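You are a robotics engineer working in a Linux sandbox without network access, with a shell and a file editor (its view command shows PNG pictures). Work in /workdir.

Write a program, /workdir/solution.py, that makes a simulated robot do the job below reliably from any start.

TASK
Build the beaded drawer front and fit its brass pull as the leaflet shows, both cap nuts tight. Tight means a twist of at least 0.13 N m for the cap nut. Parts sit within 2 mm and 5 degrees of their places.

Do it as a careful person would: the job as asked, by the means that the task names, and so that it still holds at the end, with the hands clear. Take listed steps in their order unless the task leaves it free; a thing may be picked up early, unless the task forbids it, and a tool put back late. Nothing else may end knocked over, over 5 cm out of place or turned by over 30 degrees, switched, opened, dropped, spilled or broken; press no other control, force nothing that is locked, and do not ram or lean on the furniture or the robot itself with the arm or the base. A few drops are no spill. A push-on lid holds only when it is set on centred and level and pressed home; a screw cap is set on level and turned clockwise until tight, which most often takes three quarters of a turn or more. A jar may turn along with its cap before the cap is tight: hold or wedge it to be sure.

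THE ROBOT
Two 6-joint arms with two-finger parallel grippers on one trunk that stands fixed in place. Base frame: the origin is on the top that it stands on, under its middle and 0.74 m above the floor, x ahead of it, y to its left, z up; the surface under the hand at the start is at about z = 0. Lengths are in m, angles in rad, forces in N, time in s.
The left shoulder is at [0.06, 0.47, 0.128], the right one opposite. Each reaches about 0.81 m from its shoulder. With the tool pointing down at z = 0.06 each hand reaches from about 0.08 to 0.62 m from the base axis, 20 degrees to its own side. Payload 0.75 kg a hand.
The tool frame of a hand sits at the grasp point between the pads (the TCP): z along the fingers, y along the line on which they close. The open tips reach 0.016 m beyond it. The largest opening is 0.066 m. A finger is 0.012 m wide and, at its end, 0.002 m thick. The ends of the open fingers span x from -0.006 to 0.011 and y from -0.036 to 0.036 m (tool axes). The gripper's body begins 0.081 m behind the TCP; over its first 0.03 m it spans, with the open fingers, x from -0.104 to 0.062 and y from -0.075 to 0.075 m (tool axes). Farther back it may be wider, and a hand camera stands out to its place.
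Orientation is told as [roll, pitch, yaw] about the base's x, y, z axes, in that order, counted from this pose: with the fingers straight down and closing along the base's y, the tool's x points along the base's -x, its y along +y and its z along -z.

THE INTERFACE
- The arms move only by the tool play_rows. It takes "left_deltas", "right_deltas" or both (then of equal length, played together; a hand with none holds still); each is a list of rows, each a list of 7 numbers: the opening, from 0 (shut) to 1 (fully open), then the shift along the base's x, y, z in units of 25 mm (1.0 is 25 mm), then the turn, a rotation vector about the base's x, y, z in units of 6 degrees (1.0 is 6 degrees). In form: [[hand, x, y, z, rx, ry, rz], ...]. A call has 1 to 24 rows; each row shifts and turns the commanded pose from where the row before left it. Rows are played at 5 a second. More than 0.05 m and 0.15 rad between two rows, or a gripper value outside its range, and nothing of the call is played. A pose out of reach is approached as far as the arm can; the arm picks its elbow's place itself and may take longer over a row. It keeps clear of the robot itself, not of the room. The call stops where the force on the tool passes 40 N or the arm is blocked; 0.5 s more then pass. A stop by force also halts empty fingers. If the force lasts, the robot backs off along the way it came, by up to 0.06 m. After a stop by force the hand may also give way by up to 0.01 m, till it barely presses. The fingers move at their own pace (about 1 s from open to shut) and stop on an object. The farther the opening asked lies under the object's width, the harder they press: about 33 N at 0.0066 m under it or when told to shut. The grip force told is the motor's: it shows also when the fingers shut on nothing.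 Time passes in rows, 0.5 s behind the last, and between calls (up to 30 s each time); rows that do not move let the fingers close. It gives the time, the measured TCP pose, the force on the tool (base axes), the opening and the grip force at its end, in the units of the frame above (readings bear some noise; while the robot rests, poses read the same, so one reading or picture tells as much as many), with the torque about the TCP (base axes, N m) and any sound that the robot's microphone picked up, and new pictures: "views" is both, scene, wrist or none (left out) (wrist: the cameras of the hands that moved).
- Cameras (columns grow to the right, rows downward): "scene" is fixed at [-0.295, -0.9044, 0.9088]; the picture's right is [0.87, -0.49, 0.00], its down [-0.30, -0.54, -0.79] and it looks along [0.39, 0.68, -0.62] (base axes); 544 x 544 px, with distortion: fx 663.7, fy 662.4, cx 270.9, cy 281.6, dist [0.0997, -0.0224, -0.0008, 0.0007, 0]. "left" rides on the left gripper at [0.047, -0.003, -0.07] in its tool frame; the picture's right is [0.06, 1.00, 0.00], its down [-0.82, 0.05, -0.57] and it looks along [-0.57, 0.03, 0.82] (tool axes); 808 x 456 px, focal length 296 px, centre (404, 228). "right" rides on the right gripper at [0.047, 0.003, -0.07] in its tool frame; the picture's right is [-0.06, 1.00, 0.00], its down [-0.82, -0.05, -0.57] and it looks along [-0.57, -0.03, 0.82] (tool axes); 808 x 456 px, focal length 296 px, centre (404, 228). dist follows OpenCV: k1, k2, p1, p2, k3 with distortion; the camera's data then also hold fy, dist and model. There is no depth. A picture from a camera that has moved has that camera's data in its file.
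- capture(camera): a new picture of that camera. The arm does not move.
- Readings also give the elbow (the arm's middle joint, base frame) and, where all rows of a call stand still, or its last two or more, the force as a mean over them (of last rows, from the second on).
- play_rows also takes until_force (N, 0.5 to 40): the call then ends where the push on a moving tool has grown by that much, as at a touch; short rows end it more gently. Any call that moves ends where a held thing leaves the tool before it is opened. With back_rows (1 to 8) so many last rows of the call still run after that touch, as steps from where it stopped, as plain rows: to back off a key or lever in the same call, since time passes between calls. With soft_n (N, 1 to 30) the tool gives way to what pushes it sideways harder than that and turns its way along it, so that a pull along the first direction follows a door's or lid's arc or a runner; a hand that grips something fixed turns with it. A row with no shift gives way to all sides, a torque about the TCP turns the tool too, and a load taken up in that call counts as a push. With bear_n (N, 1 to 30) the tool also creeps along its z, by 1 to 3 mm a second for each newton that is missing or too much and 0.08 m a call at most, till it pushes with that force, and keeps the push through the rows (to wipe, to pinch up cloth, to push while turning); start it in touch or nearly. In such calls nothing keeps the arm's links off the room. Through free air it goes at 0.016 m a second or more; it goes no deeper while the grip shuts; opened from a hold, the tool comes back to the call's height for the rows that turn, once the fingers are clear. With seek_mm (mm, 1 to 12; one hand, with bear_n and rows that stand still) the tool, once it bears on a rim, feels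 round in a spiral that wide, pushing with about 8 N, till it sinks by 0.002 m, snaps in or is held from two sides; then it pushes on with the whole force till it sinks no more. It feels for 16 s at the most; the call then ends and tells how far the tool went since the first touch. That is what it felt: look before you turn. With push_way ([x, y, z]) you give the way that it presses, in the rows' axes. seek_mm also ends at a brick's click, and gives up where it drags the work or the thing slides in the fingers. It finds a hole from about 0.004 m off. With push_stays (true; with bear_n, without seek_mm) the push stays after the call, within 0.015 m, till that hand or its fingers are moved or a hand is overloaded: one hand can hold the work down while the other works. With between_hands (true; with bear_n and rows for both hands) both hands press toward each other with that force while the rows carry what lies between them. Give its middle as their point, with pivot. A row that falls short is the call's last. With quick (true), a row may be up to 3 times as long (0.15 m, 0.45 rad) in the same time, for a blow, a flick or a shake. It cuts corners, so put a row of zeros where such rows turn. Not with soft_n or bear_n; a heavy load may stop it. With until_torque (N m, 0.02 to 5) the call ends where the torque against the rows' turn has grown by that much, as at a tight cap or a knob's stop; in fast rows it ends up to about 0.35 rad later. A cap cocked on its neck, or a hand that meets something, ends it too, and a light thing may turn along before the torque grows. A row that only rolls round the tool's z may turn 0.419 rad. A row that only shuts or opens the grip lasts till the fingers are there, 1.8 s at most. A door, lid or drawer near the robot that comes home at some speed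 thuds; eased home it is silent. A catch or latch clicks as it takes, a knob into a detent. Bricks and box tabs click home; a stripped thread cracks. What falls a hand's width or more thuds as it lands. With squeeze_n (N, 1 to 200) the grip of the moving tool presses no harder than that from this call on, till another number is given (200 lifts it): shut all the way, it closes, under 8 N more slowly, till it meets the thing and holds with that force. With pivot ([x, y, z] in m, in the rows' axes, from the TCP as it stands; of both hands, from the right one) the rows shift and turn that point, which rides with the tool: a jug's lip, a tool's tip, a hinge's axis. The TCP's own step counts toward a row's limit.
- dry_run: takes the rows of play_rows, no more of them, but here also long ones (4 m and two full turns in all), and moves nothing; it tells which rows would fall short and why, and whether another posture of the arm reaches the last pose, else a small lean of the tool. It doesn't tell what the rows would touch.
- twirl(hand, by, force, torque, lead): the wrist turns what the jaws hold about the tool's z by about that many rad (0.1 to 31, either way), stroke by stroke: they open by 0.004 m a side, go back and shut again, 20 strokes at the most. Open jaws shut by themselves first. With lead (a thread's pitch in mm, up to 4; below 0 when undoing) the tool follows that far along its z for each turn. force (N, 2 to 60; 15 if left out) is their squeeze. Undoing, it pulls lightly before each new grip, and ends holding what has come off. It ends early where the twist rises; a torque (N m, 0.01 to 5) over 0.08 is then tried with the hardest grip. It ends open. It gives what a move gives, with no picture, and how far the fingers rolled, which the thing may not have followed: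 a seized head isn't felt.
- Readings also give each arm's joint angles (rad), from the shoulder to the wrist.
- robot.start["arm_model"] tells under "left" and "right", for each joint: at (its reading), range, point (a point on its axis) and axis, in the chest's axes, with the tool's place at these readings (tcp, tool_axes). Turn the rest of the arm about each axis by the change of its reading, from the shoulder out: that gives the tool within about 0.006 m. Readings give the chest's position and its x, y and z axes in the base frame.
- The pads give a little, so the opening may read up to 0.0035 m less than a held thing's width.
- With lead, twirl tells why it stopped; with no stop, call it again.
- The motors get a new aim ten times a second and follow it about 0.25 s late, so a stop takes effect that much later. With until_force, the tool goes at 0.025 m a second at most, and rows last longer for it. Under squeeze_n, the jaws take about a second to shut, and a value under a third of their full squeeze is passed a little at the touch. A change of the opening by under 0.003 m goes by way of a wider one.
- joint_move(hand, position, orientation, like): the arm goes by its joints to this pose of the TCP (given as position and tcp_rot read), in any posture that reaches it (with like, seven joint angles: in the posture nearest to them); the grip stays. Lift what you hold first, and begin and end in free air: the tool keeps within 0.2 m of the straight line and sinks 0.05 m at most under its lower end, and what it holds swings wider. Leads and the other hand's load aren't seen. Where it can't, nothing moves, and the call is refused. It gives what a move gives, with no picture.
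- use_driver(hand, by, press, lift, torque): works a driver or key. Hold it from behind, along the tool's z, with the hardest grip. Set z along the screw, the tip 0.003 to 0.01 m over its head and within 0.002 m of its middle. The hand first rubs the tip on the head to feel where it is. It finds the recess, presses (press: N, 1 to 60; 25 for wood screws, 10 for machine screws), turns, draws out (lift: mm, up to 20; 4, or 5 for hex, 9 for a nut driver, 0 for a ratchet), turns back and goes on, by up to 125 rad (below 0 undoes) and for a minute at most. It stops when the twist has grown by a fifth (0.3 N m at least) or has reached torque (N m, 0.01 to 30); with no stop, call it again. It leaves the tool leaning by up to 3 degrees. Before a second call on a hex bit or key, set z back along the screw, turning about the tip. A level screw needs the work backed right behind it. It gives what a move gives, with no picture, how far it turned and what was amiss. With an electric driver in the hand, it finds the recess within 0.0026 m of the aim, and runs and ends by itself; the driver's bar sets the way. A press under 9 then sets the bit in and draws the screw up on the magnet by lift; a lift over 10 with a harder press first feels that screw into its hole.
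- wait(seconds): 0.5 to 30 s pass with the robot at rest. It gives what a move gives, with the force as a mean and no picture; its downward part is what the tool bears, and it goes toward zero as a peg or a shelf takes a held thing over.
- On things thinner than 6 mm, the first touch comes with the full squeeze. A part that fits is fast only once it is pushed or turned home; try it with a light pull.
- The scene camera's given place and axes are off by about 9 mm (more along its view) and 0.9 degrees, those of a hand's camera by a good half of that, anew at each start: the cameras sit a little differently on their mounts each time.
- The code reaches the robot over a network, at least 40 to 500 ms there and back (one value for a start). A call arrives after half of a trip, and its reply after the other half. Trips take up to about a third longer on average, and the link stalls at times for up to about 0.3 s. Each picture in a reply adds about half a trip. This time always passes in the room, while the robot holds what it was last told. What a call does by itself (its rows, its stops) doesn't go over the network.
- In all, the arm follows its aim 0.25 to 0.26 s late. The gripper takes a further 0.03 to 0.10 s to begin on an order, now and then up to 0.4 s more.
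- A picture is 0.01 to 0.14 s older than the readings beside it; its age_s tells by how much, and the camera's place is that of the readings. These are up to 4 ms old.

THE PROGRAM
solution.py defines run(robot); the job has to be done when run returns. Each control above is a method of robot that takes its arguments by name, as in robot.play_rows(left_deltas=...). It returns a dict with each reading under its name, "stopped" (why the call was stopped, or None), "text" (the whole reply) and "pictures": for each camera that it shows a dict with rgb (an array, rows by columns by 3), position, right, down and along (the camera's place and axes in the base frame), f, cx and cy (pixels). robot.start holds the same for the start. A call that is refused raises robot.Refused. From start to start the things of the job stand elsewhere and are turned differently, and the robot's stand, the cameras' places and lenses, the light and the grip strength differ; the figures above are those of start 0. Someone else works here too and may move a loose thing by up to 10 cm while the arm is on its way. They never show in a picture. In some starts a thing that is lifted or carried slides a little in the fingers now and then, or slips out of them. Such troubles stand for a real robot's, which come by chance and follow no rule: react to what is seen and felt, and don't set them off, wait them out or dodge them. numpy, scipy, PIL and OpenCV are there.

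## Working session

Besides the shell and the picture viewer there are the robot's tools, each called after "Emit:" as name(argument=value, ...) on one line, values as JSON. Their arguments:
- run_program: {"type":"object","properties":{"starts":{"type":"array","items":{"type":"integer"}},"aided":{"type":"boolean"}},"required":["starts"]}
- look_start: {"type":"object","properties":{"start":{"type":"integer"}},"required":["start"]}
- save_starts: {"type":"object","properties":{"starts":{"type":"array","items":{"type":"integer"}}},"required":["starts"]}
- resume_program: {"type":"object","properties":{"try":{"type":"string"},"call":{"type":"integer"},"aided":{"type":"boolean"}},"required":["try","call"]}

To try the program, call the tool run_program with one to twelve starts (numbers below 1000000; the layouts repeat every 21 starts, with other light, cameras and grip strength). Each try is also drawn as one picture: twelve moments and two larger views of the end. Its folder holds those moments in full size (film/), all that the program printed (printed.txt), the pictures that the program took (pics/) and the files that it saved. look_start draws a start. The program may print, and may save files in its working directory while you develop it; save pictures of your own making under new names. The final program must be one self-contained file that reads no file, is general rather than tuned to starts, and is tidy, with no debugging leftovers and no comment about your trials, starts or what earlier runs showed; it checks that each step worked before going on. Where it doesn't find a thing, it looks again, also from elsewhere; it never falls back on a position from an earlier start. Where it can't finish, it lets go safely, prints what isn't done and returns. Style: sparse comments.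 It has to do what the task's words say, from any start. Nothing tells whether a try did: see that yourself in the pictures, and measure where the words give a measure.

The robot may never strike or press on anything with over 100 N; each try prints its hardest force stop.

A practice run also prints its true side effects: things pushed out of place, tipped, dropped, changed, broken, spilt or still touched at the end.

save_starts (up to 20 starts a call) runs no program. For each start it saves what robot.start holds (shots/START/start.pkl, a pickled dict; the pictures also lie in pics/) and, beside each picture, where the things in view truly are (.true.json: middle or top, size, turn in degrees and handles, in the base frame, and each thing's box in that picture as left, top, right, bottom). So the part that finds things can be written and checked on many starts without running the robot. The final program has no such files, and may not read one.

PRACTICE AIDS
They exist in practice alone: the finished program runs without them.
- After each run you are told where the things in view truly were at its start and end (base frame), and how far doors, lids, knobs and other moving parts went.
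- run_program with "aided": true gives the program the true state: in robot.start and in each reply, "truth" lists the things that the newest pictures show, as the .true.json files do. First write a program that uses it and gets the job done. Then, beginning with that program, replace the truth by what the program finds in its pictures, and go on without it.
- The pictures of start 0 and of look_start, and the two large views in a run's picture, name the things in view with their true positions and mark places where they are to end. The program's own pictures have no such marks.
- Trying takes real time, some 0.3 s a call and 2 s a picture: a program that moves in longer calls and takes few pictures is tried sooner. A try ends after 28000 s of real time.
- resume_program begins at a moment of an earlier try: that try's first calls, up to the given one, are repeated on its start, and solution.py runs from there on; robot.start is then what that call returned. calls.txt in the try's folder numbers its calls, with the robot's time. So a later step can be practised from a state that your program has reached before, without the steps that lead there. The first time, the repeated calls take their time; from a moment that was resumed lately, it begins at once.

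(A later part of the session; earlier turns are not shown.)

```bash
cd /workdir && cat src/g_job.py
```

```text
# ---------------------------------------------------------------- the job

# the leaflet's steps: part, its places on the drawer front (x, y in mm), its height there,
# its turn in degrees, and the height at which it first meets its dowels, groove or stud
STEPS = [('short frame piece', [(-130, 0), (130, 0)], 12, 90, 26),
         ('long frame piece', [(0, -70), (0, 70)], 12, 0, 26),
         ('long bead', [(0, -45), (0, 45)], 12, 0, 26),
         ('short bead', [(-105, 0), (105, 0)], 12, 90, 26),
         (FOOT, [(-48, 0), (48, 0)], 26, 0, 62),
         (BAR, [(0, 0)], 46, 0, 62),
         (NUT, [(-48, 0), (48, 0)], 54, 0, 62)]
SURVEY = np.array([(-15, 0.2, 0.27, 0, 0), (-72, 0.2, 0.27, 0, 0), (-78, 0.34, 0.28, 0, 0), (-72, 0.47, 0.27, 12, 0),
                   (-55, 0.5, 0.22, 10, 75), (-55, 0.5, 0.22, 10, -75), (-48, 0.47, 0.27, 12, 0),
                   (-45, 0.34, 0.28, 0, 0), (-20, 0.47, 0.27, 12, 0), (-10, 0.34, 0.28, 0, 0)])
PARKED = (0, 0.22, 0.26)
MEETING = shift(0.27, 0, 0.13)
STROKE, LEAD, THREAD = 2.7, 1 * MM, 6 * MM
TIGHT = 0.13


def spiral(radius, count=12):
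    angles = np.arange(count) * 2 * np.pi / 5.3
    return radius * np.sqrt(np.linspace(0.25, 1, count))[:, None] * np.c_[np.cos(angles), np.sin(angles), 0 * angles]


def fingertips_on(part):
    return inv(part.local) @ FINGERTIPS


class Job:
    def __init__(self, robot):
        self.world = World()
        self.arms = [Arm(self.world.belief, side, robot) for side in ('left', 'right')]
        self.steps = [(kind, [flat(x * MM, y * MM, z * MM, np.radians(yaw)) for x, y in places], rim * MM)
                      for kind, places, z, yaw, rim in STEPS]
        self.active, self.slot, self.surveys, self.attempts = None, 0, 0, 0
        self.last_seen, self.faults = {}, []
        self.frictions, self.free_run = [], 0
        for arm in self.arms:
            arm.reply = robot.start
            self.world.open_view(arm)

    def load(self, arm):
        return next((thing for thing in self.world.things if thing.parent is arm), None)

    def use(self, arm):
        if self.active not in (None, arm):
            self.park(self.active)
        self.active = arm

    def park(self, arm):
        self.travel(arm, arm.facing(*PARKED), picture=False)

    def raised(self, arm, tool):
        """The tool pose at carrying height."""
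        load = self.load(arm)
        lowest = (tool @ FINGERTIPS)[2, 3]
        if load:
            lowest = min(lowest, apply(tool @ load.local, load.shape.corners)[:, 2].min())
        return arm.within_reach(shift(z=max(0, CARRY - lowest)) @ tool)

    def travel(self, arm, goal, picture=True):
        start = self.raised(arm, arm.pose)
        if start[2, 3] > arm.pose[2, 3] + 0.01:
            arm.glide(start, pace=0.02)
        load = self.load(arm)
        arm.glide(*Terrain(self.world, load).way(arm, goal, load), picture=picture)

    def recover(self):
        """Lifts the hands clear after a mishap, and checks that they still hold their loads."""
        for arm in sorted(self.arms, key=lambda arm: self.load(arm) is not None):
            part = self.load(arm)
            arm.play([arm.lead(arm.q, 0)] * 2)
            if part and arm.width < part.shape.size[1] - 4 * MM:
                self.lose(part)
            if not self.load(arm):
                arm.set_grip(max(arm.width + 0.005, arm.grip * OPENING))
            if arm.pose[2, 3] < 0.18:
                arm.glide(arm.within_reach(drawn_back(arm.pose, 0.025)), pace=0.008)
                arm.glide(self.raised(arm, arm.pose))
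            if arm is not self.active:
                self.park(arm)
            arm.jump(arm.pose)

    # ------------------------------------------------------------ looking for things

    def look(self, arm, tool, grip=0):
        arm.grip = 0 if self.load(arm) else grip
        self.travel(arm, arm.within_reach(tool))
        return self.world.open_view(arm)

    def look_around(self, point, arm=None, close=False):
        """Views of a point from three sides."""
        arm = arm or min(self.arms, key=lambda arm: norm(arm.shoulder - point) - 0.05 * (arm is self.active))
        self.use(arm)
        x, y = (point - arm.shoulder)[:2]
        azimuth, radius = np.degrees(np.arctan2(y, x)) * np.sign(arm.shoulder[1]), np.hypot(x, y)
        reach = np.clip(radius, 0.2, 0.58 if close else 0.5)
        points, room = hand_points(OPENING)
        for roll in (-90, 0, 90):
            tool = arm.facing(azimuth, reach, 0.105 if close else 0.22, 150 * max(0, radius - reach), roll)
            tool = tool @ shift(x=0.02)
            rise = Terrain(self.world, self.load(arm)).intrusion(apply(tool, points), room + 0.01)
            yield self.look(arm, shift(z=min(rise, 0.06)) @ tool, close)

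    def survey(self):
        """Looks over the whole table with both hands, each time from somewhat other places."""
        world, views = self.world, []
        swerve = np.array([4, 0.02, -0.02, 0, 25]) * np.sin(2 * self.surveys)
        self.surveys += 1
        for arm in self.arms:
            self.use(arm)
            own = [self.look(arm, arm.facing(*outlook + swerve)) for outlook in SURVEY]
            if not world.calibrate(own) and world.front:
                own += self.look_around(world.front.pose[:3, 3], arm)
                world.calibrate(own)
            views += own
        if not world.front:
            raise Trouble('the drawer front is not found')
        world.discover(views)
        return views

    def find_front(self):
        """Looks for the drawer front afresh, for it may have been moved."""
        world = self.world
        for view in self.look_around(world.front.pose[:3, 3], self.active):
            score, T = world.sighting(view)
            if score:
                world.front.loosen(50, 50, 0, 0, 0, 300)
                if world.register(view, T):
                    return note('  front', world.front.pose[:3, 3] * 1e3)
        raise Trouble('the drawer front is not found')

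    def lose(self, part):
        self.last_seen[part.kind] = part.pose
        self.world.remove(part)

    def watch(self, T, close=False):
        views = []
        for view in self.look_around(T[:3, 3], close=close):
            self.world.follow(view, self.world.front)
            views.append(view)
        return views

    def identify(self, views, kind, near=None):
        """Looks closely at the likeliest spots in these views till one of them holds the part."""
        for lead in self.world.leads(views, kind, near)[:3]:
            if self.world.examine(views + self.watch(lead, close=True), kind, lead):
                return

    def search(self, kind):
        """Looks where a part was last seen, and then everywhere."""
        world, near = self.world, self.last_seen.pop(kind, None)
        if near is not None:
            self.identify(self.watch(near), kind, near)
        if not world.loose(kind):
            for thing in list(world.things):
                if any({kind, thing.kind} <= set(kinds) for kinds in LOOKALIKES):
                    world.remove(thing)
            views = self.survey()
            note('  surveyed', [(t.kind, (t.pose[:2, 3] * 1e3).round().tolist()) for t in world.loose(kind)])
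            if not world.loose(kind):
                self.identify(views, kind)

    # ------------------------------------------------------------ taking and letting go

    def close_in(self, arm, part, grasp):
        """Brings the fingers round a part in two steps, each after a look at it."""
        world = self.world
        part.loosen(2, 2, 1, 3, 3, 20)
        for distance in (part.shape.depth + 0.012, 0):
            view = world.open_view(arm)
            world.follow(view, world.front)
            if not world.follow(view, part, 3).good:
                return False
            arm.grip = opening_for(part.shape) / OPENING
            goal = arm.within_reach(drawn_back(unleaned(part) @ grasp, distance))
            arm.glide(goal, pace=0.012 if distance else 0.006, picture=bool(distance))
        arm.settle(unleaned(part) @ grasp, 2)
        return True

    def grip(self, arm, part, grasp):
        arm.set_grip(0)
        if not -4 * MM < arm.width - part.shape.size[1] < 1.5 * MM:
            arm.set_grip(max(opening_for(part.shape), arm.width + 0.006))
            return False
        part.correct(offset(inv(part.pose) @ unleaned(part)))
        part.loosen(1, 3, 0.7, 30, 15, 40)
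        part.attach(arm)
        T, H = self.world.belief.relative(part, arm)
        self.world.belief.observe(H[1::2], offset(inv(T) @ inv(grasp))[1::2], np.array([0.3, 20, 10]) * MM)
        self.attempts = 0
        self.grasped = fingertips_on(part)
        note('  grasp', offset(inv(grasp @ FINGERTIPS) @ self.grasped) * 1e3)
        return True

    def pick(self, arm, part, grasp):
        self.use(arm)
        arm.grip = 1
        self.travel(arm, self.raised(arm, part.pose @ grasp))
        there = self.close_in(arm, part, grasp)
        if not (there and self.grip(arm, part, grasp)):
            self.world.misses.append(part.pose)
            self.lose(part)
            raise Trouble(('the grip missed the %s' if there else 'the %s is not where it was') % part.kind)
        arm.glide(arm.within_reach(shift(z=0.022) @ arm.pose), pace=0.008)

    def release(self, arm, part, parent, gap):
        arm.set_grip(part.shape.size[1] + 2 * gap)
        part.attach(parent)
        part.loosen(3 if part.kind == 'long bead' else 1, 1, 3, 30, 30, 20)
        arm.glide(arm.within_reach(drawn_back(arm.pose, 0.024)), pace=0.008)
        arm.grip = 1
        arm.glide(self.raised(arm, arm.pose), pace=0.015, picture=True)
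        return self.behold(arm, part)

    def behold(self, arm, part):
        view = self.world.open_view(arm)
        self.world.follow(view, self.world.front)
        return self.world.follow(view, part, 3).good

    def seated(self, arm, part, place, seen):
        """Whether a part that was let go lies at its place; in doubt it is looked at from both sides."""
        above = arm.pose
        for side in (1, -1, 0):
            miss = inv(place) @ part.local
            if part.kind == NUT:
                miss = miss @ turn(2, -yaw_of(miss))
            _, aside, high = abs(apply(miss, part.shape.corners) - part.shape.corners).max(0)
            note('  placed', seen, offset(miss) * 1e3, '%.1f %.1f' % (aside * 1e3, high * 1e3))
            if seen and aside < 3 * MM and high < 3.5 * MM and abs(yaw_of(miss)) < np.radians(3.5):
                return True
            if side:
                way = self.world.front.pose[:3, :3] @ place[:3, 1]
                way *= side * np.sign(way @ (arm.shoulder - above[:3, 3]))
                part.loosen(1, 0.3, 3, 10, 30, 10)
                arm.glide(arm.within_reach(shift(*0.055 * way) @ above), picture=True)
                seen = self.behold(arm, part)
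        return False

    def check_top(self, arm, bead):
        """Tells the round top of a held bead from its flat base, which the outline does not show."""
        self.travel(arm, arm.within_reach(shift(z=0.01) @ self.raised(arm, arm.pose)))
        self.slacken(arm, bead, 2, 20)
        bead.loosen(0, 0, 0, 20 if bead.shape not in TOPPLED else 150, 0, 0)
        view = self.world.open_view(arm)
        if not self.world.follow(view, bead, 6).good:
            raise Trouble('the %s is not seen in the hand' % bead.kind)
        standing, lying, inverted = postures(bead.kind)
        roundness = view.roundness(bead.shape, inv(view.pose) @ bead.pose)
        note('  round', bead.shape is lying, '%.1f' % roundness)
        bead.may_be_inverted = bead.shape is lying
        if roundness < 0 and bead.shape is lying:
            bead.relabel(turn(2, np.pi))
        elif roundness < 0:
            bead.shape = inverted

    def hand_over(self, giver, bead):
        """Rolls a toppled bead by a quarter turn: one hand holds it out aslant, the other takes it."""
        world, taker = self.world, self.arms[1 - self.arms.index(giver)]
        shapes, held = postures(bead.kind), fingertips_on(bead)[0, 3]
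        before, after = bead.shape, shapes[shapes.index(bead.shape) - 1]
        quarter = before.upright @ turn(2, np.pi * (held < 0)) @ inv(after.upright)
        offered = MEETING @ turn(0, -np.sign(taker.shoulder[1]) * np.pi / 4) @ shapes[0].turns
        tools = offered @ inv(bead.local @ quarter)
        self.travel(giver, tools[tools[:, 2, 2].argmin()])
        self.slacken(giver, bead, 2, 20)
        if not world.follow(world.open_view(giver), bead, 6).good:
            raise Trouble('the %s is not seen in the hand' % bead.kind)
        grasp = grasp_at(after, abs(fingertips_on(bead)[0, 3]) - min(0.36 * after.size[0], 0.045))
        bead.relabel(quarter)
        bead.shape = after
        try:
            taker.grip = 1
            self.travel(taker, drawn_back(bead.pose @ grasp, 0.08))
            if not (self.close_in(taker, bead, grasp) and self.grip(taker, bead, grasp)):
                raise Trouble('the %s is not handed over' % bead.kind)
        except Trouble:
            bead.relabel(inv(quarter))
            bead.shape = before
            raise
        self.active = taker
        giver.set_grip(opening_for(before))
        giver.glide(drawn_back(giver.pose, 0.06), pace=0.012)
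        self.park(giver)

    # ------------------------------------------------------------ setting down

    def slacken(self, arm, part, slide, swing):
        """Allows for a slide between the fingertips and a swing about them, in mm and mrad."""
        A = adjoint(inv(part.local) @ FINGERTIPS)
        self.world.belief.loosen(part.index, A @ spread(slide, 0.05, slide, 3, swing, 2) @ A.T)

    def look_down(self, arm, part, slide):
        """Measures the held part and the drawer front in one picture."""
        world = self.world
        self.slacken(arm, part, slide, 10 * slide)
        view = world.open_view(arm)
        held, front = world.follow(view, part, 3), world.follow(view, world.front, 3)
        if not held.good:
            held = world.follow(view, part, 6)
        if slide > 1 or not (held.good and front.good): note('  look', '%.2f %.2f' % (held.support, front.support), offset(inv(self.grasped) @ fingertips_on(part)) * 1e3)
        return held.good, front.good

    def lay_down(self, arm, part, spot):
        def tool(height):
            return shift(z=height) @ spot @ inv(part.local)
        self.travel(arm, self.raised(arm, tool(0)))
        self.look_down(arm, part, 2)
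        arm.glide(arm.within_reach(tool(0.02)), pace=0.015, picture=True)
        self.look_down(arm, part, 0.5)
        arm.glide(tool(0.004), pace=0.005)
        arm.settle(tool(0.004), 4)
        here = part.pose[:3, 3]
        arm.creep(here, np.linspace(here, np.r_[here[:2], spot[2, 3] - 0.004], 5))
        note('  down', (part.pose - spot)[:3, 3] * 1e3)
        if part.pose[2, 3] > spot[2, 3] + 0.006:
            self.world.bad_spots.append(spot[:3, 3])
            raise Trouble('the %s does not come to rest' % part.kind)
        return self.release(arm, part, None, 0.006)

    def insert(self, arm, part, place, rim):
        world = self.world

        def goal(height):
            return world.front.pose @ shift(z=height - place[2, 3]) @ place

        def tool(height):
            return goal(height) @ inv(part.local)

        def height():
            return (inv(world.front.pose) @ part.pose)[2, 3]

        def seat():
            """How low the part can go; on a bead the fingertips may meet the frame first."""
            tips = apply(inv(world.front.pose) @ arm.pose, hand_points(0)[0][:4])[:, 2].min()
            return max(place[2, 3], height() - tips + 0.027) if 'bead' in part.kind else place[2, 3]

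        def threaded():
            """Gives a nut its first turn, which has to draw it down the stud."""
            if height() > rim - 0.5 * MM:
                arm.creep(part.pose[:3, 3], goal(rim - 0.005)[:3, 3] + spiral(2 * MM))
            start = arm.q[5]
            arm.roll(STROKE, picture=True)
            self.frictions, self.free_run = [arm.twist], 2 * np.pi * THREAD / LEAD - (STROKE - start) - 1.5
            self.look_down(arm, part, 0.3)
            note('  turned', offset(inv(goal(rim)) @ part.pose)[:3] * 1e3)
            if height() < rim - 1.2 * MM:
                return True
            arm.roll(start)
            return False

        def touch_down():
            for above in (0.011, 0.004):
                arm.glide(arm.within_reach(tool(rim + above)), pace=0.008, picture=True)
                self.look_down(arm, part, 0.3)
            arm.settle(tool(rim + 0.003), 2)
            note('  hover', offset(inv(goal(rim + 0.003)) @ part.pose) * 1e3, 'sd', np.sqrt(np.diag((lambda H: H @ world.belief.P @ H.T)(world.belief.relative(part, world.front)[1]))) * 1e3)
            arm.creep(part.pose[:3, 3], np.array([goal(rim + z * MM)[:3, 3] for z in (3, 2, 0.5, -1, -2.5, -4)]))
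            note('  first', offset(inv(goal(rim)) @ part.pose) * 1e3)

        def sink():
            """Pushes on while the part yields, and feels round where it does not."""
            last, radii = rim, [2, 3, 4]
            while height() > seat() + 1.5 * MM:
                now = height()
                if now < last - 1.8 * MM:
                    arm.glide(tool(max(seat() - 0.004, now - 0.022)), pace=0.005, free=False)
                elif radii and not (part.kind == 'long bead' and now < rim - 0.004 and len(radii) < 3):
                    arm.creep(part.pose[:3, 3], goal(now - 0.004)[:3, 3] + spiral(radii.pop(0) * MM))
                else:
                    return False
                last = now
                note('  push ', offset(inv(goal(seat())) @ part.pose) * 1e3, len(radii))
            return True

        self.travel(arm, self.raised(arm, tool(rim + 0.02)))
        held, front = self.look_down(arm, part, 3)
        if not front:
            self.find_front()
        if not (held and front):
            raise Trouble('the %s and its place are not both in sight' % part.kind)
        for _ in range(4):
            touch_down()
            home = threaded() if part.kind == NUT else sink()
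            if part.kind == 'long bead' and height() < rim - 0.004 and self.askew(arm, part, (place[2, 3], rim)):
                home = False
            if home:
                return
            self.slacken(arm, part, 0.3, 20)
            arm.glide(arm.within_reach(shift(z=rim + 0.012 - height()) @ arm.pose), pace=0.006)
        raise Trouble('the %s does not go in' % part.kind)

    def askew(self, arm, part, levels):
        """Whether a bead has one end in the groove and one on the frame, which shows how far along it is held."""
        belief = self.world.belief
        part.loosen(6, 0, 0, 0, 0, 0)
        self.slacken(arm, part, 1.5, 60)
        self.world.front.loosen(1, 1, 0, 0, 0, 5)
        arm.play([arm.aim], True)
        self.look_down(arm, part, 0.1)
        T, H = belief.relative(part, self.world.front)
        ends = np.array([-0.5, 0.5]) * part.shape.size[0] * np.sign(T[2, 0])
        note('  askew' if abs(T[2, 0]) > 0.035 else '  level', T[:3, 3] * 1e3, '%.0f' % (T[2, 0] * 1e3))
        if abs(T[2, 0]) < 0.035:
            return False
        belief.observe(H[2] - ends[:, None] * H[4], levels - T[2, 3] - ends * T[2, 0], [0.4 * MM] * 2)
        return True

    # ------------------------------------------------------------ screwing down

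    def round_nut(self, arm, nut, height):
        """The upright tool pose, at the wrist's present turn, with the fingertips so far above a nut's bottom.

        To be run down a nut is held near the wrist's axis, to be twisted hard near the fingertips' middle.
        """
        T = nut.pose @ shift(z=FINGERTIPS[2, 3] + height) @ DOWN
        return T @ turn(2, yaw_of(inv(T) @ arm.pose)) @ shift(x=-2.2 * MM if self.free_run < 1 else -0.8 * MM)

    def sight_nut(self, arm, nut):
        """Finds a nut on its stud in the newest picture; the drawer front may have been dragged along."""
        world, view = self.world, self.world.open_view(arm)
        for doubt in (1, 6):
            world.front.loosen(doubt, doubt, 0, 0, 0, 6 * doubt)
            fits = world.follow(view, world.front, 3 * doubt), world.follow(view, nut, 3)
            note('  sight', doubt, '%.2f %.2f' % (fits[0].support, fits[1].support), offset(inv(self.round_nut(arm, nut, 0.0055)) @ arm.pose)[:3] * 1e3, world.front.pose[:2, 3] * 1e3, '%.1f' % np.degrees(yaw_of(world.front.pose)))
            if fits[1].good:
                break
        return fits[0].good, fits[1].good

    def return_to(self, arm, nut):
        """Brings the fingers back round a nut that is on its stud."""
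        arm.grip = 1
        for height in (0.05, 0.025):
            arm.glide(arm.within_reach(self.round_nut(arm, nut, height)), pace=0.012, picture=True)
            front, seen = self.sight_nut(arm, nut)
            if not front:
                self.find_front()
                raise Trouble('the drawer front has moved')
            if not seen:
                self.lose(nut)
                raise Trouble('the cap nut has come off')
        arm.grip = opening_for(nut.shape) / OPENING
        arm.glide(arm.within_reach(self.round_nut(arm, nut, 0.0075)), pace=0.005)

    def regrip(self, arm, nut):
        """Lets go of a nut, winds the wrist back, looks and grips again well clear of the bar."""
        arm.set_grip(opening_for(nut.shape))
        if arm.roll(-STROKE, picture=True):
            raise Trouble('the wrist is held up')
        if not self.sight_nut(arm, nut)[1]:
            raise Trouble('the cap nut is out of sight')
        arm.settle(self.round_nut(arm, nut, 0.0055), 2.5, 3)
        arm.set_grip(0)
        if abs(arm.width - nut.shape.size[1]) > 4 * MM:
            raise Trouble('the grip missed the cap nut')

    def stroke(self, arm, nut):
        """Turns a nut till the wrist's end or its seat, and gives the twist beyond the wrist's friction.

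        Near the seat it goes step by step, as fingers that slip far squeeze the nut out.
        """
        twist = 0
        while arm.aim[5] < STROKE - 0.1 and twist < 0.5 * TIGHT:
            step = min(max(self.free_run, 0.34), STROKE - arm.aim[5])
            if arm.roll(arm.aim[5] + step, 0.4 if step > 1 else 0.18):
                raise Trouble('the cap nut has slipped from the fingers')
            twist = arm.twist - np.median(self.frictions)
            if twist < 0.5 * TIGHT:
                self.frictions.append(arm.twist)
            if self.free_run > 0:
                nut.local[2, 3] -= LEAD * step / (2 * np.pi)
            self.free_run -= step
        note('  stroke left %.1f twist %.2f w %.1f' % (self.free_run, twist, arm.width * 1e3), 'free %.2f' % np.median(self.frictions))
        return twist

    def fasten(self, arm, nut, place):
        """Runs a nut down, and twists it till three strokes in a row show it tight."""
        twists, best = [], 0
        while len(twists) < 24 and best < TIGHT * (1.2 if sum(t > 0.5 * TIGHT for t in twists) < 7 else 1):
            self.regrip(arm, nut)
            twists.append(self.stroke(arm, nut))
            if len(twists) >= 3 and min(twists[-3:]) > 0.5 * TIGHT:
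                best = max(best, np.mean(twists[-3:]))
        note('  twist', len(twists), '%.2f' % best, 'F %.0f' % arm.reply[arm.side + '_grasp_force'])
        nut.local = place.copy()
        seen = self.release(arm, nut, self.world.front, 0.0075)
        arm.jump(arm.pose)
        if not self.seated(arm, nut, place, seen) or best < TIGHT:
            self.faults.append('a cap nut is not tight')
        self.world.merge(nut, place)

    # ------------------------------------------------------------ the steps

    def choose(self, kind, places):
        """The part and the place to go on with, and how to take the part."""
        parts = self.world.loose(kind)
        if not parts:
            raise Trouble('no %s is found' % kind)
        plans = {(i, j): Planner(self.world, self.arms, part, self.world.front.pose @ place).pick()
                 for i, part in enumerate(parts) for j, place in enumerate(places)}

        def total(pair):
            """A part that has come to lie on the drawer front goes first."""
            rest = [plan[0] for (i, j), plan in plans.items() if i != pair[0] and j != pair[1]]
            in_the_way = self.world.on_front(*parts[pair[0]].pose[:2, 3])
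            return min(plans[pair][0], 100) + 0.9 * min(*rest, 100, 100) - 10 * in_the_way
        i, j = min(plans, key=total)
        return parts[i], j, plans[i, j]

    def fetch(self, kind, places):
        if kind in self.last_seen or not self.world.loose(kind):
            self.search(kind)
        part, self.slot, (cost, arm, symmetry, grasp) = self.choose(kind, places)
        note(arm.robot.n, 'pick', kind, arm.side, 'cost %.1f' % cost, part.pose[:3, 3] * 1e3, 'tilt %.0f' % np.degrees(np.arcsin(grasp[0, 2])), 'x %.0f' % ((grasp @ FINGERTIPS)[0, 3] * 1e3), 'TOPPLED' * (part.shape in TOPPLED))
        if np.isinf(cost):
            self.lose(part)
            raise Trouble('the %s is out of reach' % kind)
        part.relabel(symmetry)
        self.pick(arm, part, grasp)

    def advance(self, kind, places, rim):
        """Takes a part one move nearer to one of these places."""
        world, arm = self.world, self.active
        for nut in world.loose(NUT):
            if nut.parent is world.front:
                self.return_to(arm, nut)
                self.fasten(arm, nut, places[self.slot])
                return places.pop(self.slot)
        if not self.load(arm):
            self.fetch(kind, places)
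        arm, part = self.active, self.load(self.active)
        stuck, self.attempts = self.attempts >= 2, self.attempts + 1
        if part.may_be_inverted and not stuck:
            self.check_top(arm, part)
        toppled = part.shape in TOPPLED
        if toppled and 'bead' in kind and not stuck:
            return self.hand_over(arm, part)
        goal, final = Planner(world, self.arms, part, world.front.pose @ places[self.slot]).put(arm, stuck)
        note(arm.robot.n, '  put', final, goal[:3, 3] * 1e3, 'w %.1f' % (arm.width * 1e3))
        if toppled or not final:
            if not self.lay_down(arm, part, goal) or final or stuck:
                self.lose(part)
            return
        place = inv(world.front.pose) @ goal
        self.insert(arm, part, place, rim)
        if kind == NUT:
            world.remove(part)
            nut = world.add(part.shape, shift(z=THREAD - 0.7 * LEAD) @ place, spread(0.3, 0.3, 1, 1, 1, 1), world.front)
            self.fasten(arm, nut, place)
            return places.pop(self.slot)
        if not self.seated(arm, part, place, self.release(arm, part, world.front, 0.0025 if rim < 0.03 else 0.005)):
            part.attach(None)
            raise Trouble('the %s does not sit right' % kind)
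        miss = offset(inv(place) @ part.local)
        world.merge(part, place @ flat(*np.clip(miss[:2], -0.6 * MM, 0.6 * MM), 0, miss[5] * (kind == FOOT)))
        places.pop(self.slot)

    def work(self):
        moves, upset = 0, False
        while self.steps and moves < 14:
            kind, places, rim = self.steps[0]
            count, moves = len(places), moves + 1
            try:
                if upset:
                    self.recover()
                upset = False
                checkpoint(self)
                if not self.world.front:
                    self.survey()
                self.advance(kind, places, rim)
            except (Trouble, np.linalg.LinAlgError) as trouble:
                note(self.active.robot.n, 'TROUBLE', trouble)
                upset = True
            if len(places) < count:
                moves = 0
            if not places:
                self.steps.pop(0)

    def begin(self):
        for arm in self.arms:
            arm.jump(arm.facing(*PARKED))
        self.survey()

    def finish(self):
        """Sets down what is still held, takes the hands clear and tells what is left undone."""
        for _ in range(3):
            try:
                if self.steps:
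                    self.recover()
                if self.load(self.active):
                    self.attempts = 2
                    self.advance(*self.steps[0])
                self.park(self.active)
                break
            except Trouble as trouble:
                note('TROUBLE', trouble)
        self.faults += ['%d x %s not fitted' % (len(places), kind) for kind, places, _ in self.steps]
        print('Not done: %s.' % '; '.join(self.faults) if self.faults else 'Done.')
```

```bash
cd /workdir && cat src/e_arm.py src/f_plan.py
```

```text
# ---------------------------------------------------------------- moving the arms

OPENING = 0.066


class Trouble(Exception):
    """A step did not go as planned."""


class Arm(Linkage):
    """Commands an arm joint by joint, ahead of each joint by its droop and its friction."""

    DROOP = np.array([0, 0.032, 0.038, 0, 0.03, 0])
    FRICTION = np.array([5.5, 11, 8, 0, 0, 5]) * MM
    FINE = [1, 3, 4]

    def __init__(self, belief, side, robot):
        super().__init__(belief, side, robot.start)
        self.robot, self.grip, self.aim = robot, 1.0, self.q
        self.bias = np.zeros(6)

    def lead(self, q, way):
        return q + self.DROOP * self.levers(q) + self.bias + way * self.FRICTION

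    def learn(self, way, gain):
        behind = self.aim - self.lead(self.q, way)
        self.bias += np.where(self.FRICTION > 0, gain * (abs(way) > 0.9), 0.3) * np.clip(behind, -8 * MM, 8 * MM)

    def call(self, name, **arguments):
        try:
            self.reply = getattr(self.robot, name)(**arguments)
        except self.robot.Refused as refusal:
            raise Trouble(str(refusal)) from None
        self.take(self.reply)
        return self.reply

    def jump(self, T):
        """Goes by the joints through free air; afterwards the commanded pose is known exactly."""
        self.aim = self.lead(self.joints_for(T), 0)
        T = self.chain(self.aim)[0]
        angles = Rotation.from_matrix((T @ DOWN)[:3, :3]).as_euler('xyz')
        self.call('joint_move', hand=self.side, position=T[:3, 3].tolist(), orientation=angles.tolist())

    def play(self, aims, picture=False, **options):
        poses = [self.chain(q)[0] for q in (self.aim, *aims)]
        rows = []
        for A, B in zip(poses, poses[1:]):
            move, swing = (B - A)[:3, 3], rotvec(B @ inv(A))
            count = 1 + int(max(norm(move) / 0.048, norm(swing) / 0.145))
            rows += [[self.grip, *(move / 0.025 / count), *(swing / np.radians(6) / count)]] * count
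        for first in range(0, len(rows), 24):
            views = 'wrist' if picture and first + 24 >= len(rows) else 'none'
            batch = {self.side + '_deltas': np.array(rows[first:first + 24]).tolist()}
            self.call('play_rows', views=views, **batch, **options)
            if self.reply['stopped']:
                self.aim = self.lead(self.q, 0)
                raise Trouble(self.reply['stopped'])
        self.aim = aims[-1]

    def route(self, goals, pace):
        """Joint angles along straight lines of the tool, eased at each goal."""
        path = [self.q]
        for goal in goals:
            q0, q1 = path[-1], self.joints_for(goal)
            a, b = self.chain(q0)[0][:3, 3], self.chain(q1)[0][:3, 3]
            turning = max(abs(q1 - q0)[[0, 5]].sum(), abs(q1 - q0)[3:].max())
            count = int(np.ceil(1.3 * max(norm(b - a) / pace, turning / 0.09, 1)))
            shares = np.arange(1, count + 1) / count
            shares -= 0.3 * np.sin(2 * np.pi * shares) / (2 * np.pi)
            line = [pose(self.chain(q0 + f * (q1 - q0))[0][:3, :3], a + f * (b - a)) for f in shares]
            path += list(np.clip(self.solve(np.array(line)), self.LOW, self.HIGH))

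    def glide(self, *goals, pace=0.025, picture=False, free=True):
        path = self.route(goals, pace)
        ways = np.clip(np.diff(path, axis=0) / (0.2 * MM), -1, 1)
        aims = [self.lead(q, way) for q, way in zip(path[1:], ways)]
        self.play(aims + aims[-1:] * picture, picture)
        if free:
            self.learn(ways[-1] * (abs(path[-1] - path[-3]) > 2 * MM), 0.3 if pace > 0.01 else 0.5)

    def settle(self, goal, within=2.5, rounds=4):
        """Closes in on a pose till no joint with friction is more than so many mrad off."""
        for _ in range(rounds):
            change = self.joints_for(goal) - self.q
            off = (abs(change) > within * MM * np.array([1, 1.5, 1.5, 1, 1, 1])) & (self.FRICTION > 0)
            if not off.any():
                return
            change *= off | (self.FRICTION == 0)
            count = 2 + int(abs(change).max() / 0.02)
            self.play([self.lead(self.q + change * (k + 1) / count, np.sign(change)) for k in range(count)])
            self.learn(np.sign(change), 0.6)

    def creep(self, point, goals, picture=False, **options):
        """Takes a point that rides on the tool through nearby goals, by shoulder and wrist alone."""
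        twists = self.chain(self.q)[1][:, self.FINE]
        changes = np.zeros((len(goals), 6))
        changes[:, self.FINE] = np.linalg.solve(twists[:3] + np.cross(twists[3:].T, point).T, (goals - point).T).T
        self.play([self.lead(self.q + c, np.clip(c / MM, -1, 1)) for c in changes], picture, **options)

    def roll(self, angle, pace=0.4, picture=False, **options):
        """Turns the last joint alone to this angle; tells whether something stopped it."""
        change = angle - self.aim[5]
        count = 1 + int(abs(change) / pace)
        axis = self.chain(self.aim)[0][:3, 2]
        rows = [[self.grip, 0, 0, 0, *(axis * change / count / np.radians(6)).tolist()]] * count
        options[self.side + '_deltas'] = rows + [[self.grip, 0, 0, 0, 0, 0, 0]] * picture
        stopped = self.call('play_rows', views='wrist' if picture else 'none', **options)['stopped']
        self.aim = self.lead(self.q, 0) if stopped else np.r_[self.aim[:5], angle]
        return stopped

    @property
    def twist(self):
        return self.reply[self.side + '_ft_torque'][2]

    def set_grip(self, width, picture=False):
        self.grip = float(np.clip(width / OPENING, 0, 1))
        self.play([self.lead(self.q, 0)] * 2, picture)

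    def facing(self, azimuth, radius, height, tilt=0, roll=0):
        """A tool pose round the shoulder, its angles in degrees and mirrored for the right arm."""
        side = np.sign(self.shoulder[1])
        return (flat(*self.shoulder[:2], height, side * np.radians(azimuth)) @ shift(x=radius)
                @ turn(1, -np.radians(tilt)) @ DOWN @ turn(2, side * np.radians(roll)))

    def within_reach(self, T):
        """The pose, drawn toward the shoulder as far as it has to be."""
        inward = (self.shoulder - T[:3, 3] + self.links[2] * T[:3, 2])[:2]
        tries = np.array([shift(*d * inward / norm(inward)) @ T for d in np.arange(0, 0.2, 0.002)])
        return tries[np.argmax(self.solve(tries)[:, 2] - self.slack(self.q)[2] > self.LOW[2] + 0.04)]


# ---------------------------------------------------------------- choosing grasps and ways

FINGERTIPS = shift(2.6 * MM, 0, 16 * MM)
CARRY = 0.09


def opening_for(shape):
    return shape.size[1] + 0.015


def drawn_back(tool, distance):
    """The tool pose moved as nearly upward as it can be without going sideways between the fingers."""
    up = np.cross(tool[:3, 1], np.cross((0, 0, 1), tool[:3, 1]))
    return shift(*distance * up / norm(up)) @ tool


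def unleaned(part):
    """A part's pose, rolled back so far that a hand which takes it stays off the table."""
    lean, middle = np.arcsin(part.pose[2, 1]), shift(z=part.shape.size[2] / 2)
    excess = 0 if part.parent else lean - np.clip(lean, -0.5, 0.5)
    return part.pose @ middle @ turn(0, -excess) @ inv(middle)


def grasp_at(shape, x, degrees=0):
    centre = shift(z=FINGERTIPS[2, 3]) if shape is SHAPES[NUT] else FINGERTIPS
    tilt = np.radians(degrees)
    return shift(x, 0, shape.size[2] - shape.depth + 3 * MM * abs(np.sin(tilt))) @ turn(1, tilt) @ DOWN @ inv(centre)


def grasps(shape):
    """Tool poses in a part's frame, and what each costs."""
    length = shape.size[0]
    places, tilts = (0, -0.15 * length, 0.15 * length) if length > 0.05 else (0,), range(-30, 31, 10)
    if shape in TOPPLED and 'bead' in shape.kind:
        places, tilts = np.array([-1, 1]) * min(0.18 * length, 0.025), range(-20, 21, 10)
    elif shape.fall_axis == 1:
        tilts = range(-45, 46, 5)
    options = list(itertools.product(places, tilts, (0, np.pi) if len(shape.turns) == 1 else (0,)))
    return (np.array([turn(2, yaw) @ grasp_at(shape, x, tilt) for x, tilt, yaw in options]),
            np.array([80 * abs(x) + 4 * np.radians(tilt) ** 2 for x, tilt, _ in options]))


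def hand_points(opening):
    """Points on the hand, and the room that each should have under it."""
    wedge = finger_shape(opening).solids[0].points
    tips = np.vstack([wedge[:4] + f * (wedge[4:] - wedge[:4]) for f in (0, 0.05, 0.12, 0.25, 0.5, 1)])
    body = np.array(list(itertools.product((-104, -50, 10, 62), (-75, -25, 25, 75), (-81,)))) * MM
    points = np.vstack([tips, tips * (1, -1, 1), body])
    return points, 0.15 * (FINGERTIPS[2, 3] - points[:, 2])


def look_up(heights, points):
    i, j = np.moveaxis(np.rint((points[..., :2] - CORNER) / CELL).astype(int), -1, 0)
    return heights[np.clip(j, 0, CELLS[1] - 1), np.clip(i, 0, CELLS[0] - 1)]


class Terrain:
    """Heights over the table of all that is not held."""

    def __init__(self, world, without=None):
        self.front, self.tops = world.front, np.zeros(CELLS[::-1], np.float32)
        solids = [apply(thing.pose, solid.points) for thing in world.things
                  if thing is not without for solid in thing.shape.solids]
        for points in sorted(solids, key=lambda p: p[:, 2].max()):
            cv2.fillConvexPoly(self.tops, footprint(points), points[:, 2].max())
        self.tops = np.maximum(self.tops, world.heights)
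        self.broad = cv2.dilate(self.tops, np.ones((7, 7)))
        for point in world.bad_spots:
            self.broad[disc(point[:2], 0.015) > 0] = 0.1

    def intrusion(self, points, room):
        return np.maximum(0, (look_up(self.tops, points) + room - points[..., 2]).max(-1))

    def effort(self, arm, tools, opening, rise=0.022):
        """Cost of working at each of these tool poses; infinite out of reach."""
        leeway = np.minimum(arm.leeway(tools), arm.leeway(shift(z=rise) @ tools))
        cost, ok = np.full(leeway.shape, np.inf), leeway > 0
        points, room = hand_points(opening)
        depth = self.intrusion(apply(tools[ok], points), room)
        cost[ok] = 6 * np.exp(-leeway[ok] / 0.13) + 2 * np.sqrt(depth / MM) + depth / (5 * MM)
        return cost

    def spots(self, shape, count, margin=0.005):
        """Level places between the arms where a part can be set down, and what each costs."""
        steps = np.arange(-0.4, 0.4, 0.01)
        grid = self.front.pose @ np.array([shift(x, y) for x in steps for y in steps])
        grid = grid[(abs(grid[:, 1, 3]) < 0.2) & (abs(grid[:, 0, 3] - 0.3) < 0.2)]
        spots = (grid[:, None] @ turn(2, np.radians(np.arange(0, 180, 15)))).reshape(-1, 4, 4)
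        along, across = (np.linspace(-side / 2, side / 2, 2 + int(side / 0.007)) for side in shape.size[:2] + 2 * margin)
        points = apply(spots, np.array(list(itertools.product(along, across, (0,)))))
        top = spots[:, 2, 3] = look_up(self.broad, points).max(1)
        level = (look_up(self.tops, points) > top[:, None] - 2 * MM).mean(1)
        known = (top < 2 * MM) | (abs(top - 0.026) < 2 * MM) & (shape.solids[0].stuff == BRASS)
        cost = 10 * (1 - level) + 2 * (top < 0.02)
        keep = np.random.default_rng(0).permutation(np.flatnonzero((level > 0.85) & known))
        keep = keep[np.argsort(cost[keep].round(1), kind='stable')[:count]]
        return spots[keep], cost[keep]

    def way(self, arm, goal, load):
        """Poses to pass on the way to a goal so that the hand and its load stay clear."""
        points, room = hand_points(OPENING)
        if load:
            outline = np.linspace(load.shape.corners[:4], load.shape.corners[4:], 9).reshape(-1, 3)
            points, room = np.vstack([points, apply(load.local, outline)]), np.r_[room, np.zeros(len(outline))]
        middle = arm.true_pose((arm.q + arm.joints_for(goal)) / 2)
        inward = (arm.shoulder - middle[:3, 3])[:2]
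        options = [(0, [goal])] + [(0.02 * (pull + rise), [shift(*pull * inward / norm(inward), rise) @ middle, goal])
                                   for pull, rise in ((0.07, 0.03), (0.14, 0.03), (0.1, 0.09))]

        def cost(option):
            tools = np.array([arm.true_pose(q) for q in arm.route(option[1], 0.04)])
            return option[0] + self.intrusion(apply(tools, points), room + 0.012).max()
        return min(options, key=cost)[1]


class Planner:
    """Finds the cheapest way to bring a part to its goal, directly or by way of a spot on which it rests.

    The goal of an upright part is its place; that of a toppled one is a pose from which it falls the right way.
    """

    RELAY = 4

    def __init__(self, world, arms, part, target):
        self.arms, self.part, self.shape = arms, part, part.shape
        self.terrain = Terrain(world, part)
        self.grasps, self.costs = grasps(self.shape)
        self.turns = self.shape.turns
        self.goals, self.extra = target @ self.turns, 0
        if self.shape in TOPPLED and 'bead' not in part.kind:
            self.goals, self.extra = self.brinks()

    def brinks(self):
        shape = self.shape
        spots, cost = self.terrain.spots(shape, 1200 // len(self.turns), 0.012)
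        balance = np.degrees(np.arctan2(shape.size[1 - shape.fall_axis], shape.size[2]))
        options = [(spots @ turn(2, yaw) @ shape.rolled(shape.fall_axis, -balance - more) @ symmetry, cost + 40 / more)
                   for yaw in (0, np.pi) for more in (14, 24) for symmetry in self.turns]
        return np.concatenate([poses for poses, _ in options]), np.concatenate([cost for _, cost in options])[:, None]

    def efforts(self, arm, poses, grasps):
        """Costs by pose, symmetry and grasp."""
        tools = (poses[:, None] @ self.turns)[:, :, None] @ grasps
        return self.terrain.effort(arm, tools, opening_for(self.shape))

    def finish(self, arm, grasps):
        """Costs by goal and grasp."""
        if self.shape in TOPPLED:
            if 'bead' in self.part.kind:
                return np.zeros((1, len(grasps)))
            return self.terrain.effort(arm, self.goals[:, None] @ grasps, opening_for(self.shape)) + self.extra
        tools = (shift(z=0.008) @ self.goals)[:, None] @ grasps
        cost = self.terrain.effort(arm, tools, self.shape.size[1], 0.04 if self.part.kind == FOOT else 0.014)
        if self.part.kind == NUT:
            # a nut is turned about the tool's axis, and its first stroke has to be a long one
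            cost[:, grasps[:, 2, 2] > -0.995] = np.inf
            cost += 2 * np.maximum(0, arm.solve(tools)[..., 5] + 1.5)
        return cost

    def onward(self):
        """Spots, and the cost of finishing from each."""
        spots, cost = self.terrain.spots(self.shape, 5000 // max(2, len(self.turns)))
        if len(self.turns) == 1:
            spots, cost = np.concatenate([spots, spots @ turn(2, np.pi)]), np.tile(cost, 2)
        best = np.full(len(spots), np.inf)
        for arm in self.arms:
            rest = self.finish(arm, self.grasps).min(0, initial=np.inf) + self.costs
            ok = np.isfinite(rest)
            if ok.any():
                best = np.minimum(best, (self.efforts(arm, spots, self.grasps[ok]).min(1) + rest[ok]).min(1))
        ok = np.isfinite(best)
        return spots[ok], (best + cost + self.RELAY)[ok]

    def pick(self):
        """The cheapest first step: its cost, the arm, the part's symmetry and the grasp."""
        starts = np.array([self.efforts(arm, self.part.pose[None], self.grasps)[0] + self.costs for arm in self.arms])
        rests = np.array([self.finish(arm, self.grasps).min(0, initial=np.inf) for arm in self.arms])
        if (starts + rests[:, None]).min() > self.RELAY + 2:
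            spots, onward = self.onward()
            for k, arm in enumerate(self.arms):
                ok = np.isfinite(starts[k]).any(0)
                if ok.any() and len(spots):
                    relay = (self.efforts(arm, spots, self.grasps[ok]).min(1) + onward[:, None]).min(0)
                    rests[k, ok] = np.minimum(rests[k, ok], relay)
        total = starts + rests[:, None]
        k, s, g = np.unravel_index(total.argmin(), total.shape)
        return total.min(), self.arms[k], self.turns[s], self.grasps[g]

    def put(self, arm, aside=False):
        """Where the held part goes next: the pose, and whether that is its goal."""
        grasp = inv(self.part.local)[None]
        direct = self.finish(arm, grasp)[:, 0]
        cost = np.inf if aside else direct.min(initial=np.inf)
        if cost > self.RELAY + 2:
            spots, onward = self.onward()
            total = self.efforts(arm, spots, grasp)[..., 0] + onward[:, None]
            if len(spots) and total.min() < cost:
                k, s = np.unravel_index(total.argmin(), total.shape)
                return spots[k] @ self.turns[s], False
            if np.isinf(cost):
                raise Trouble('no place for the %s is within reach' % self.part.kind)
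        return self.goals[direct.argmin()], True
```

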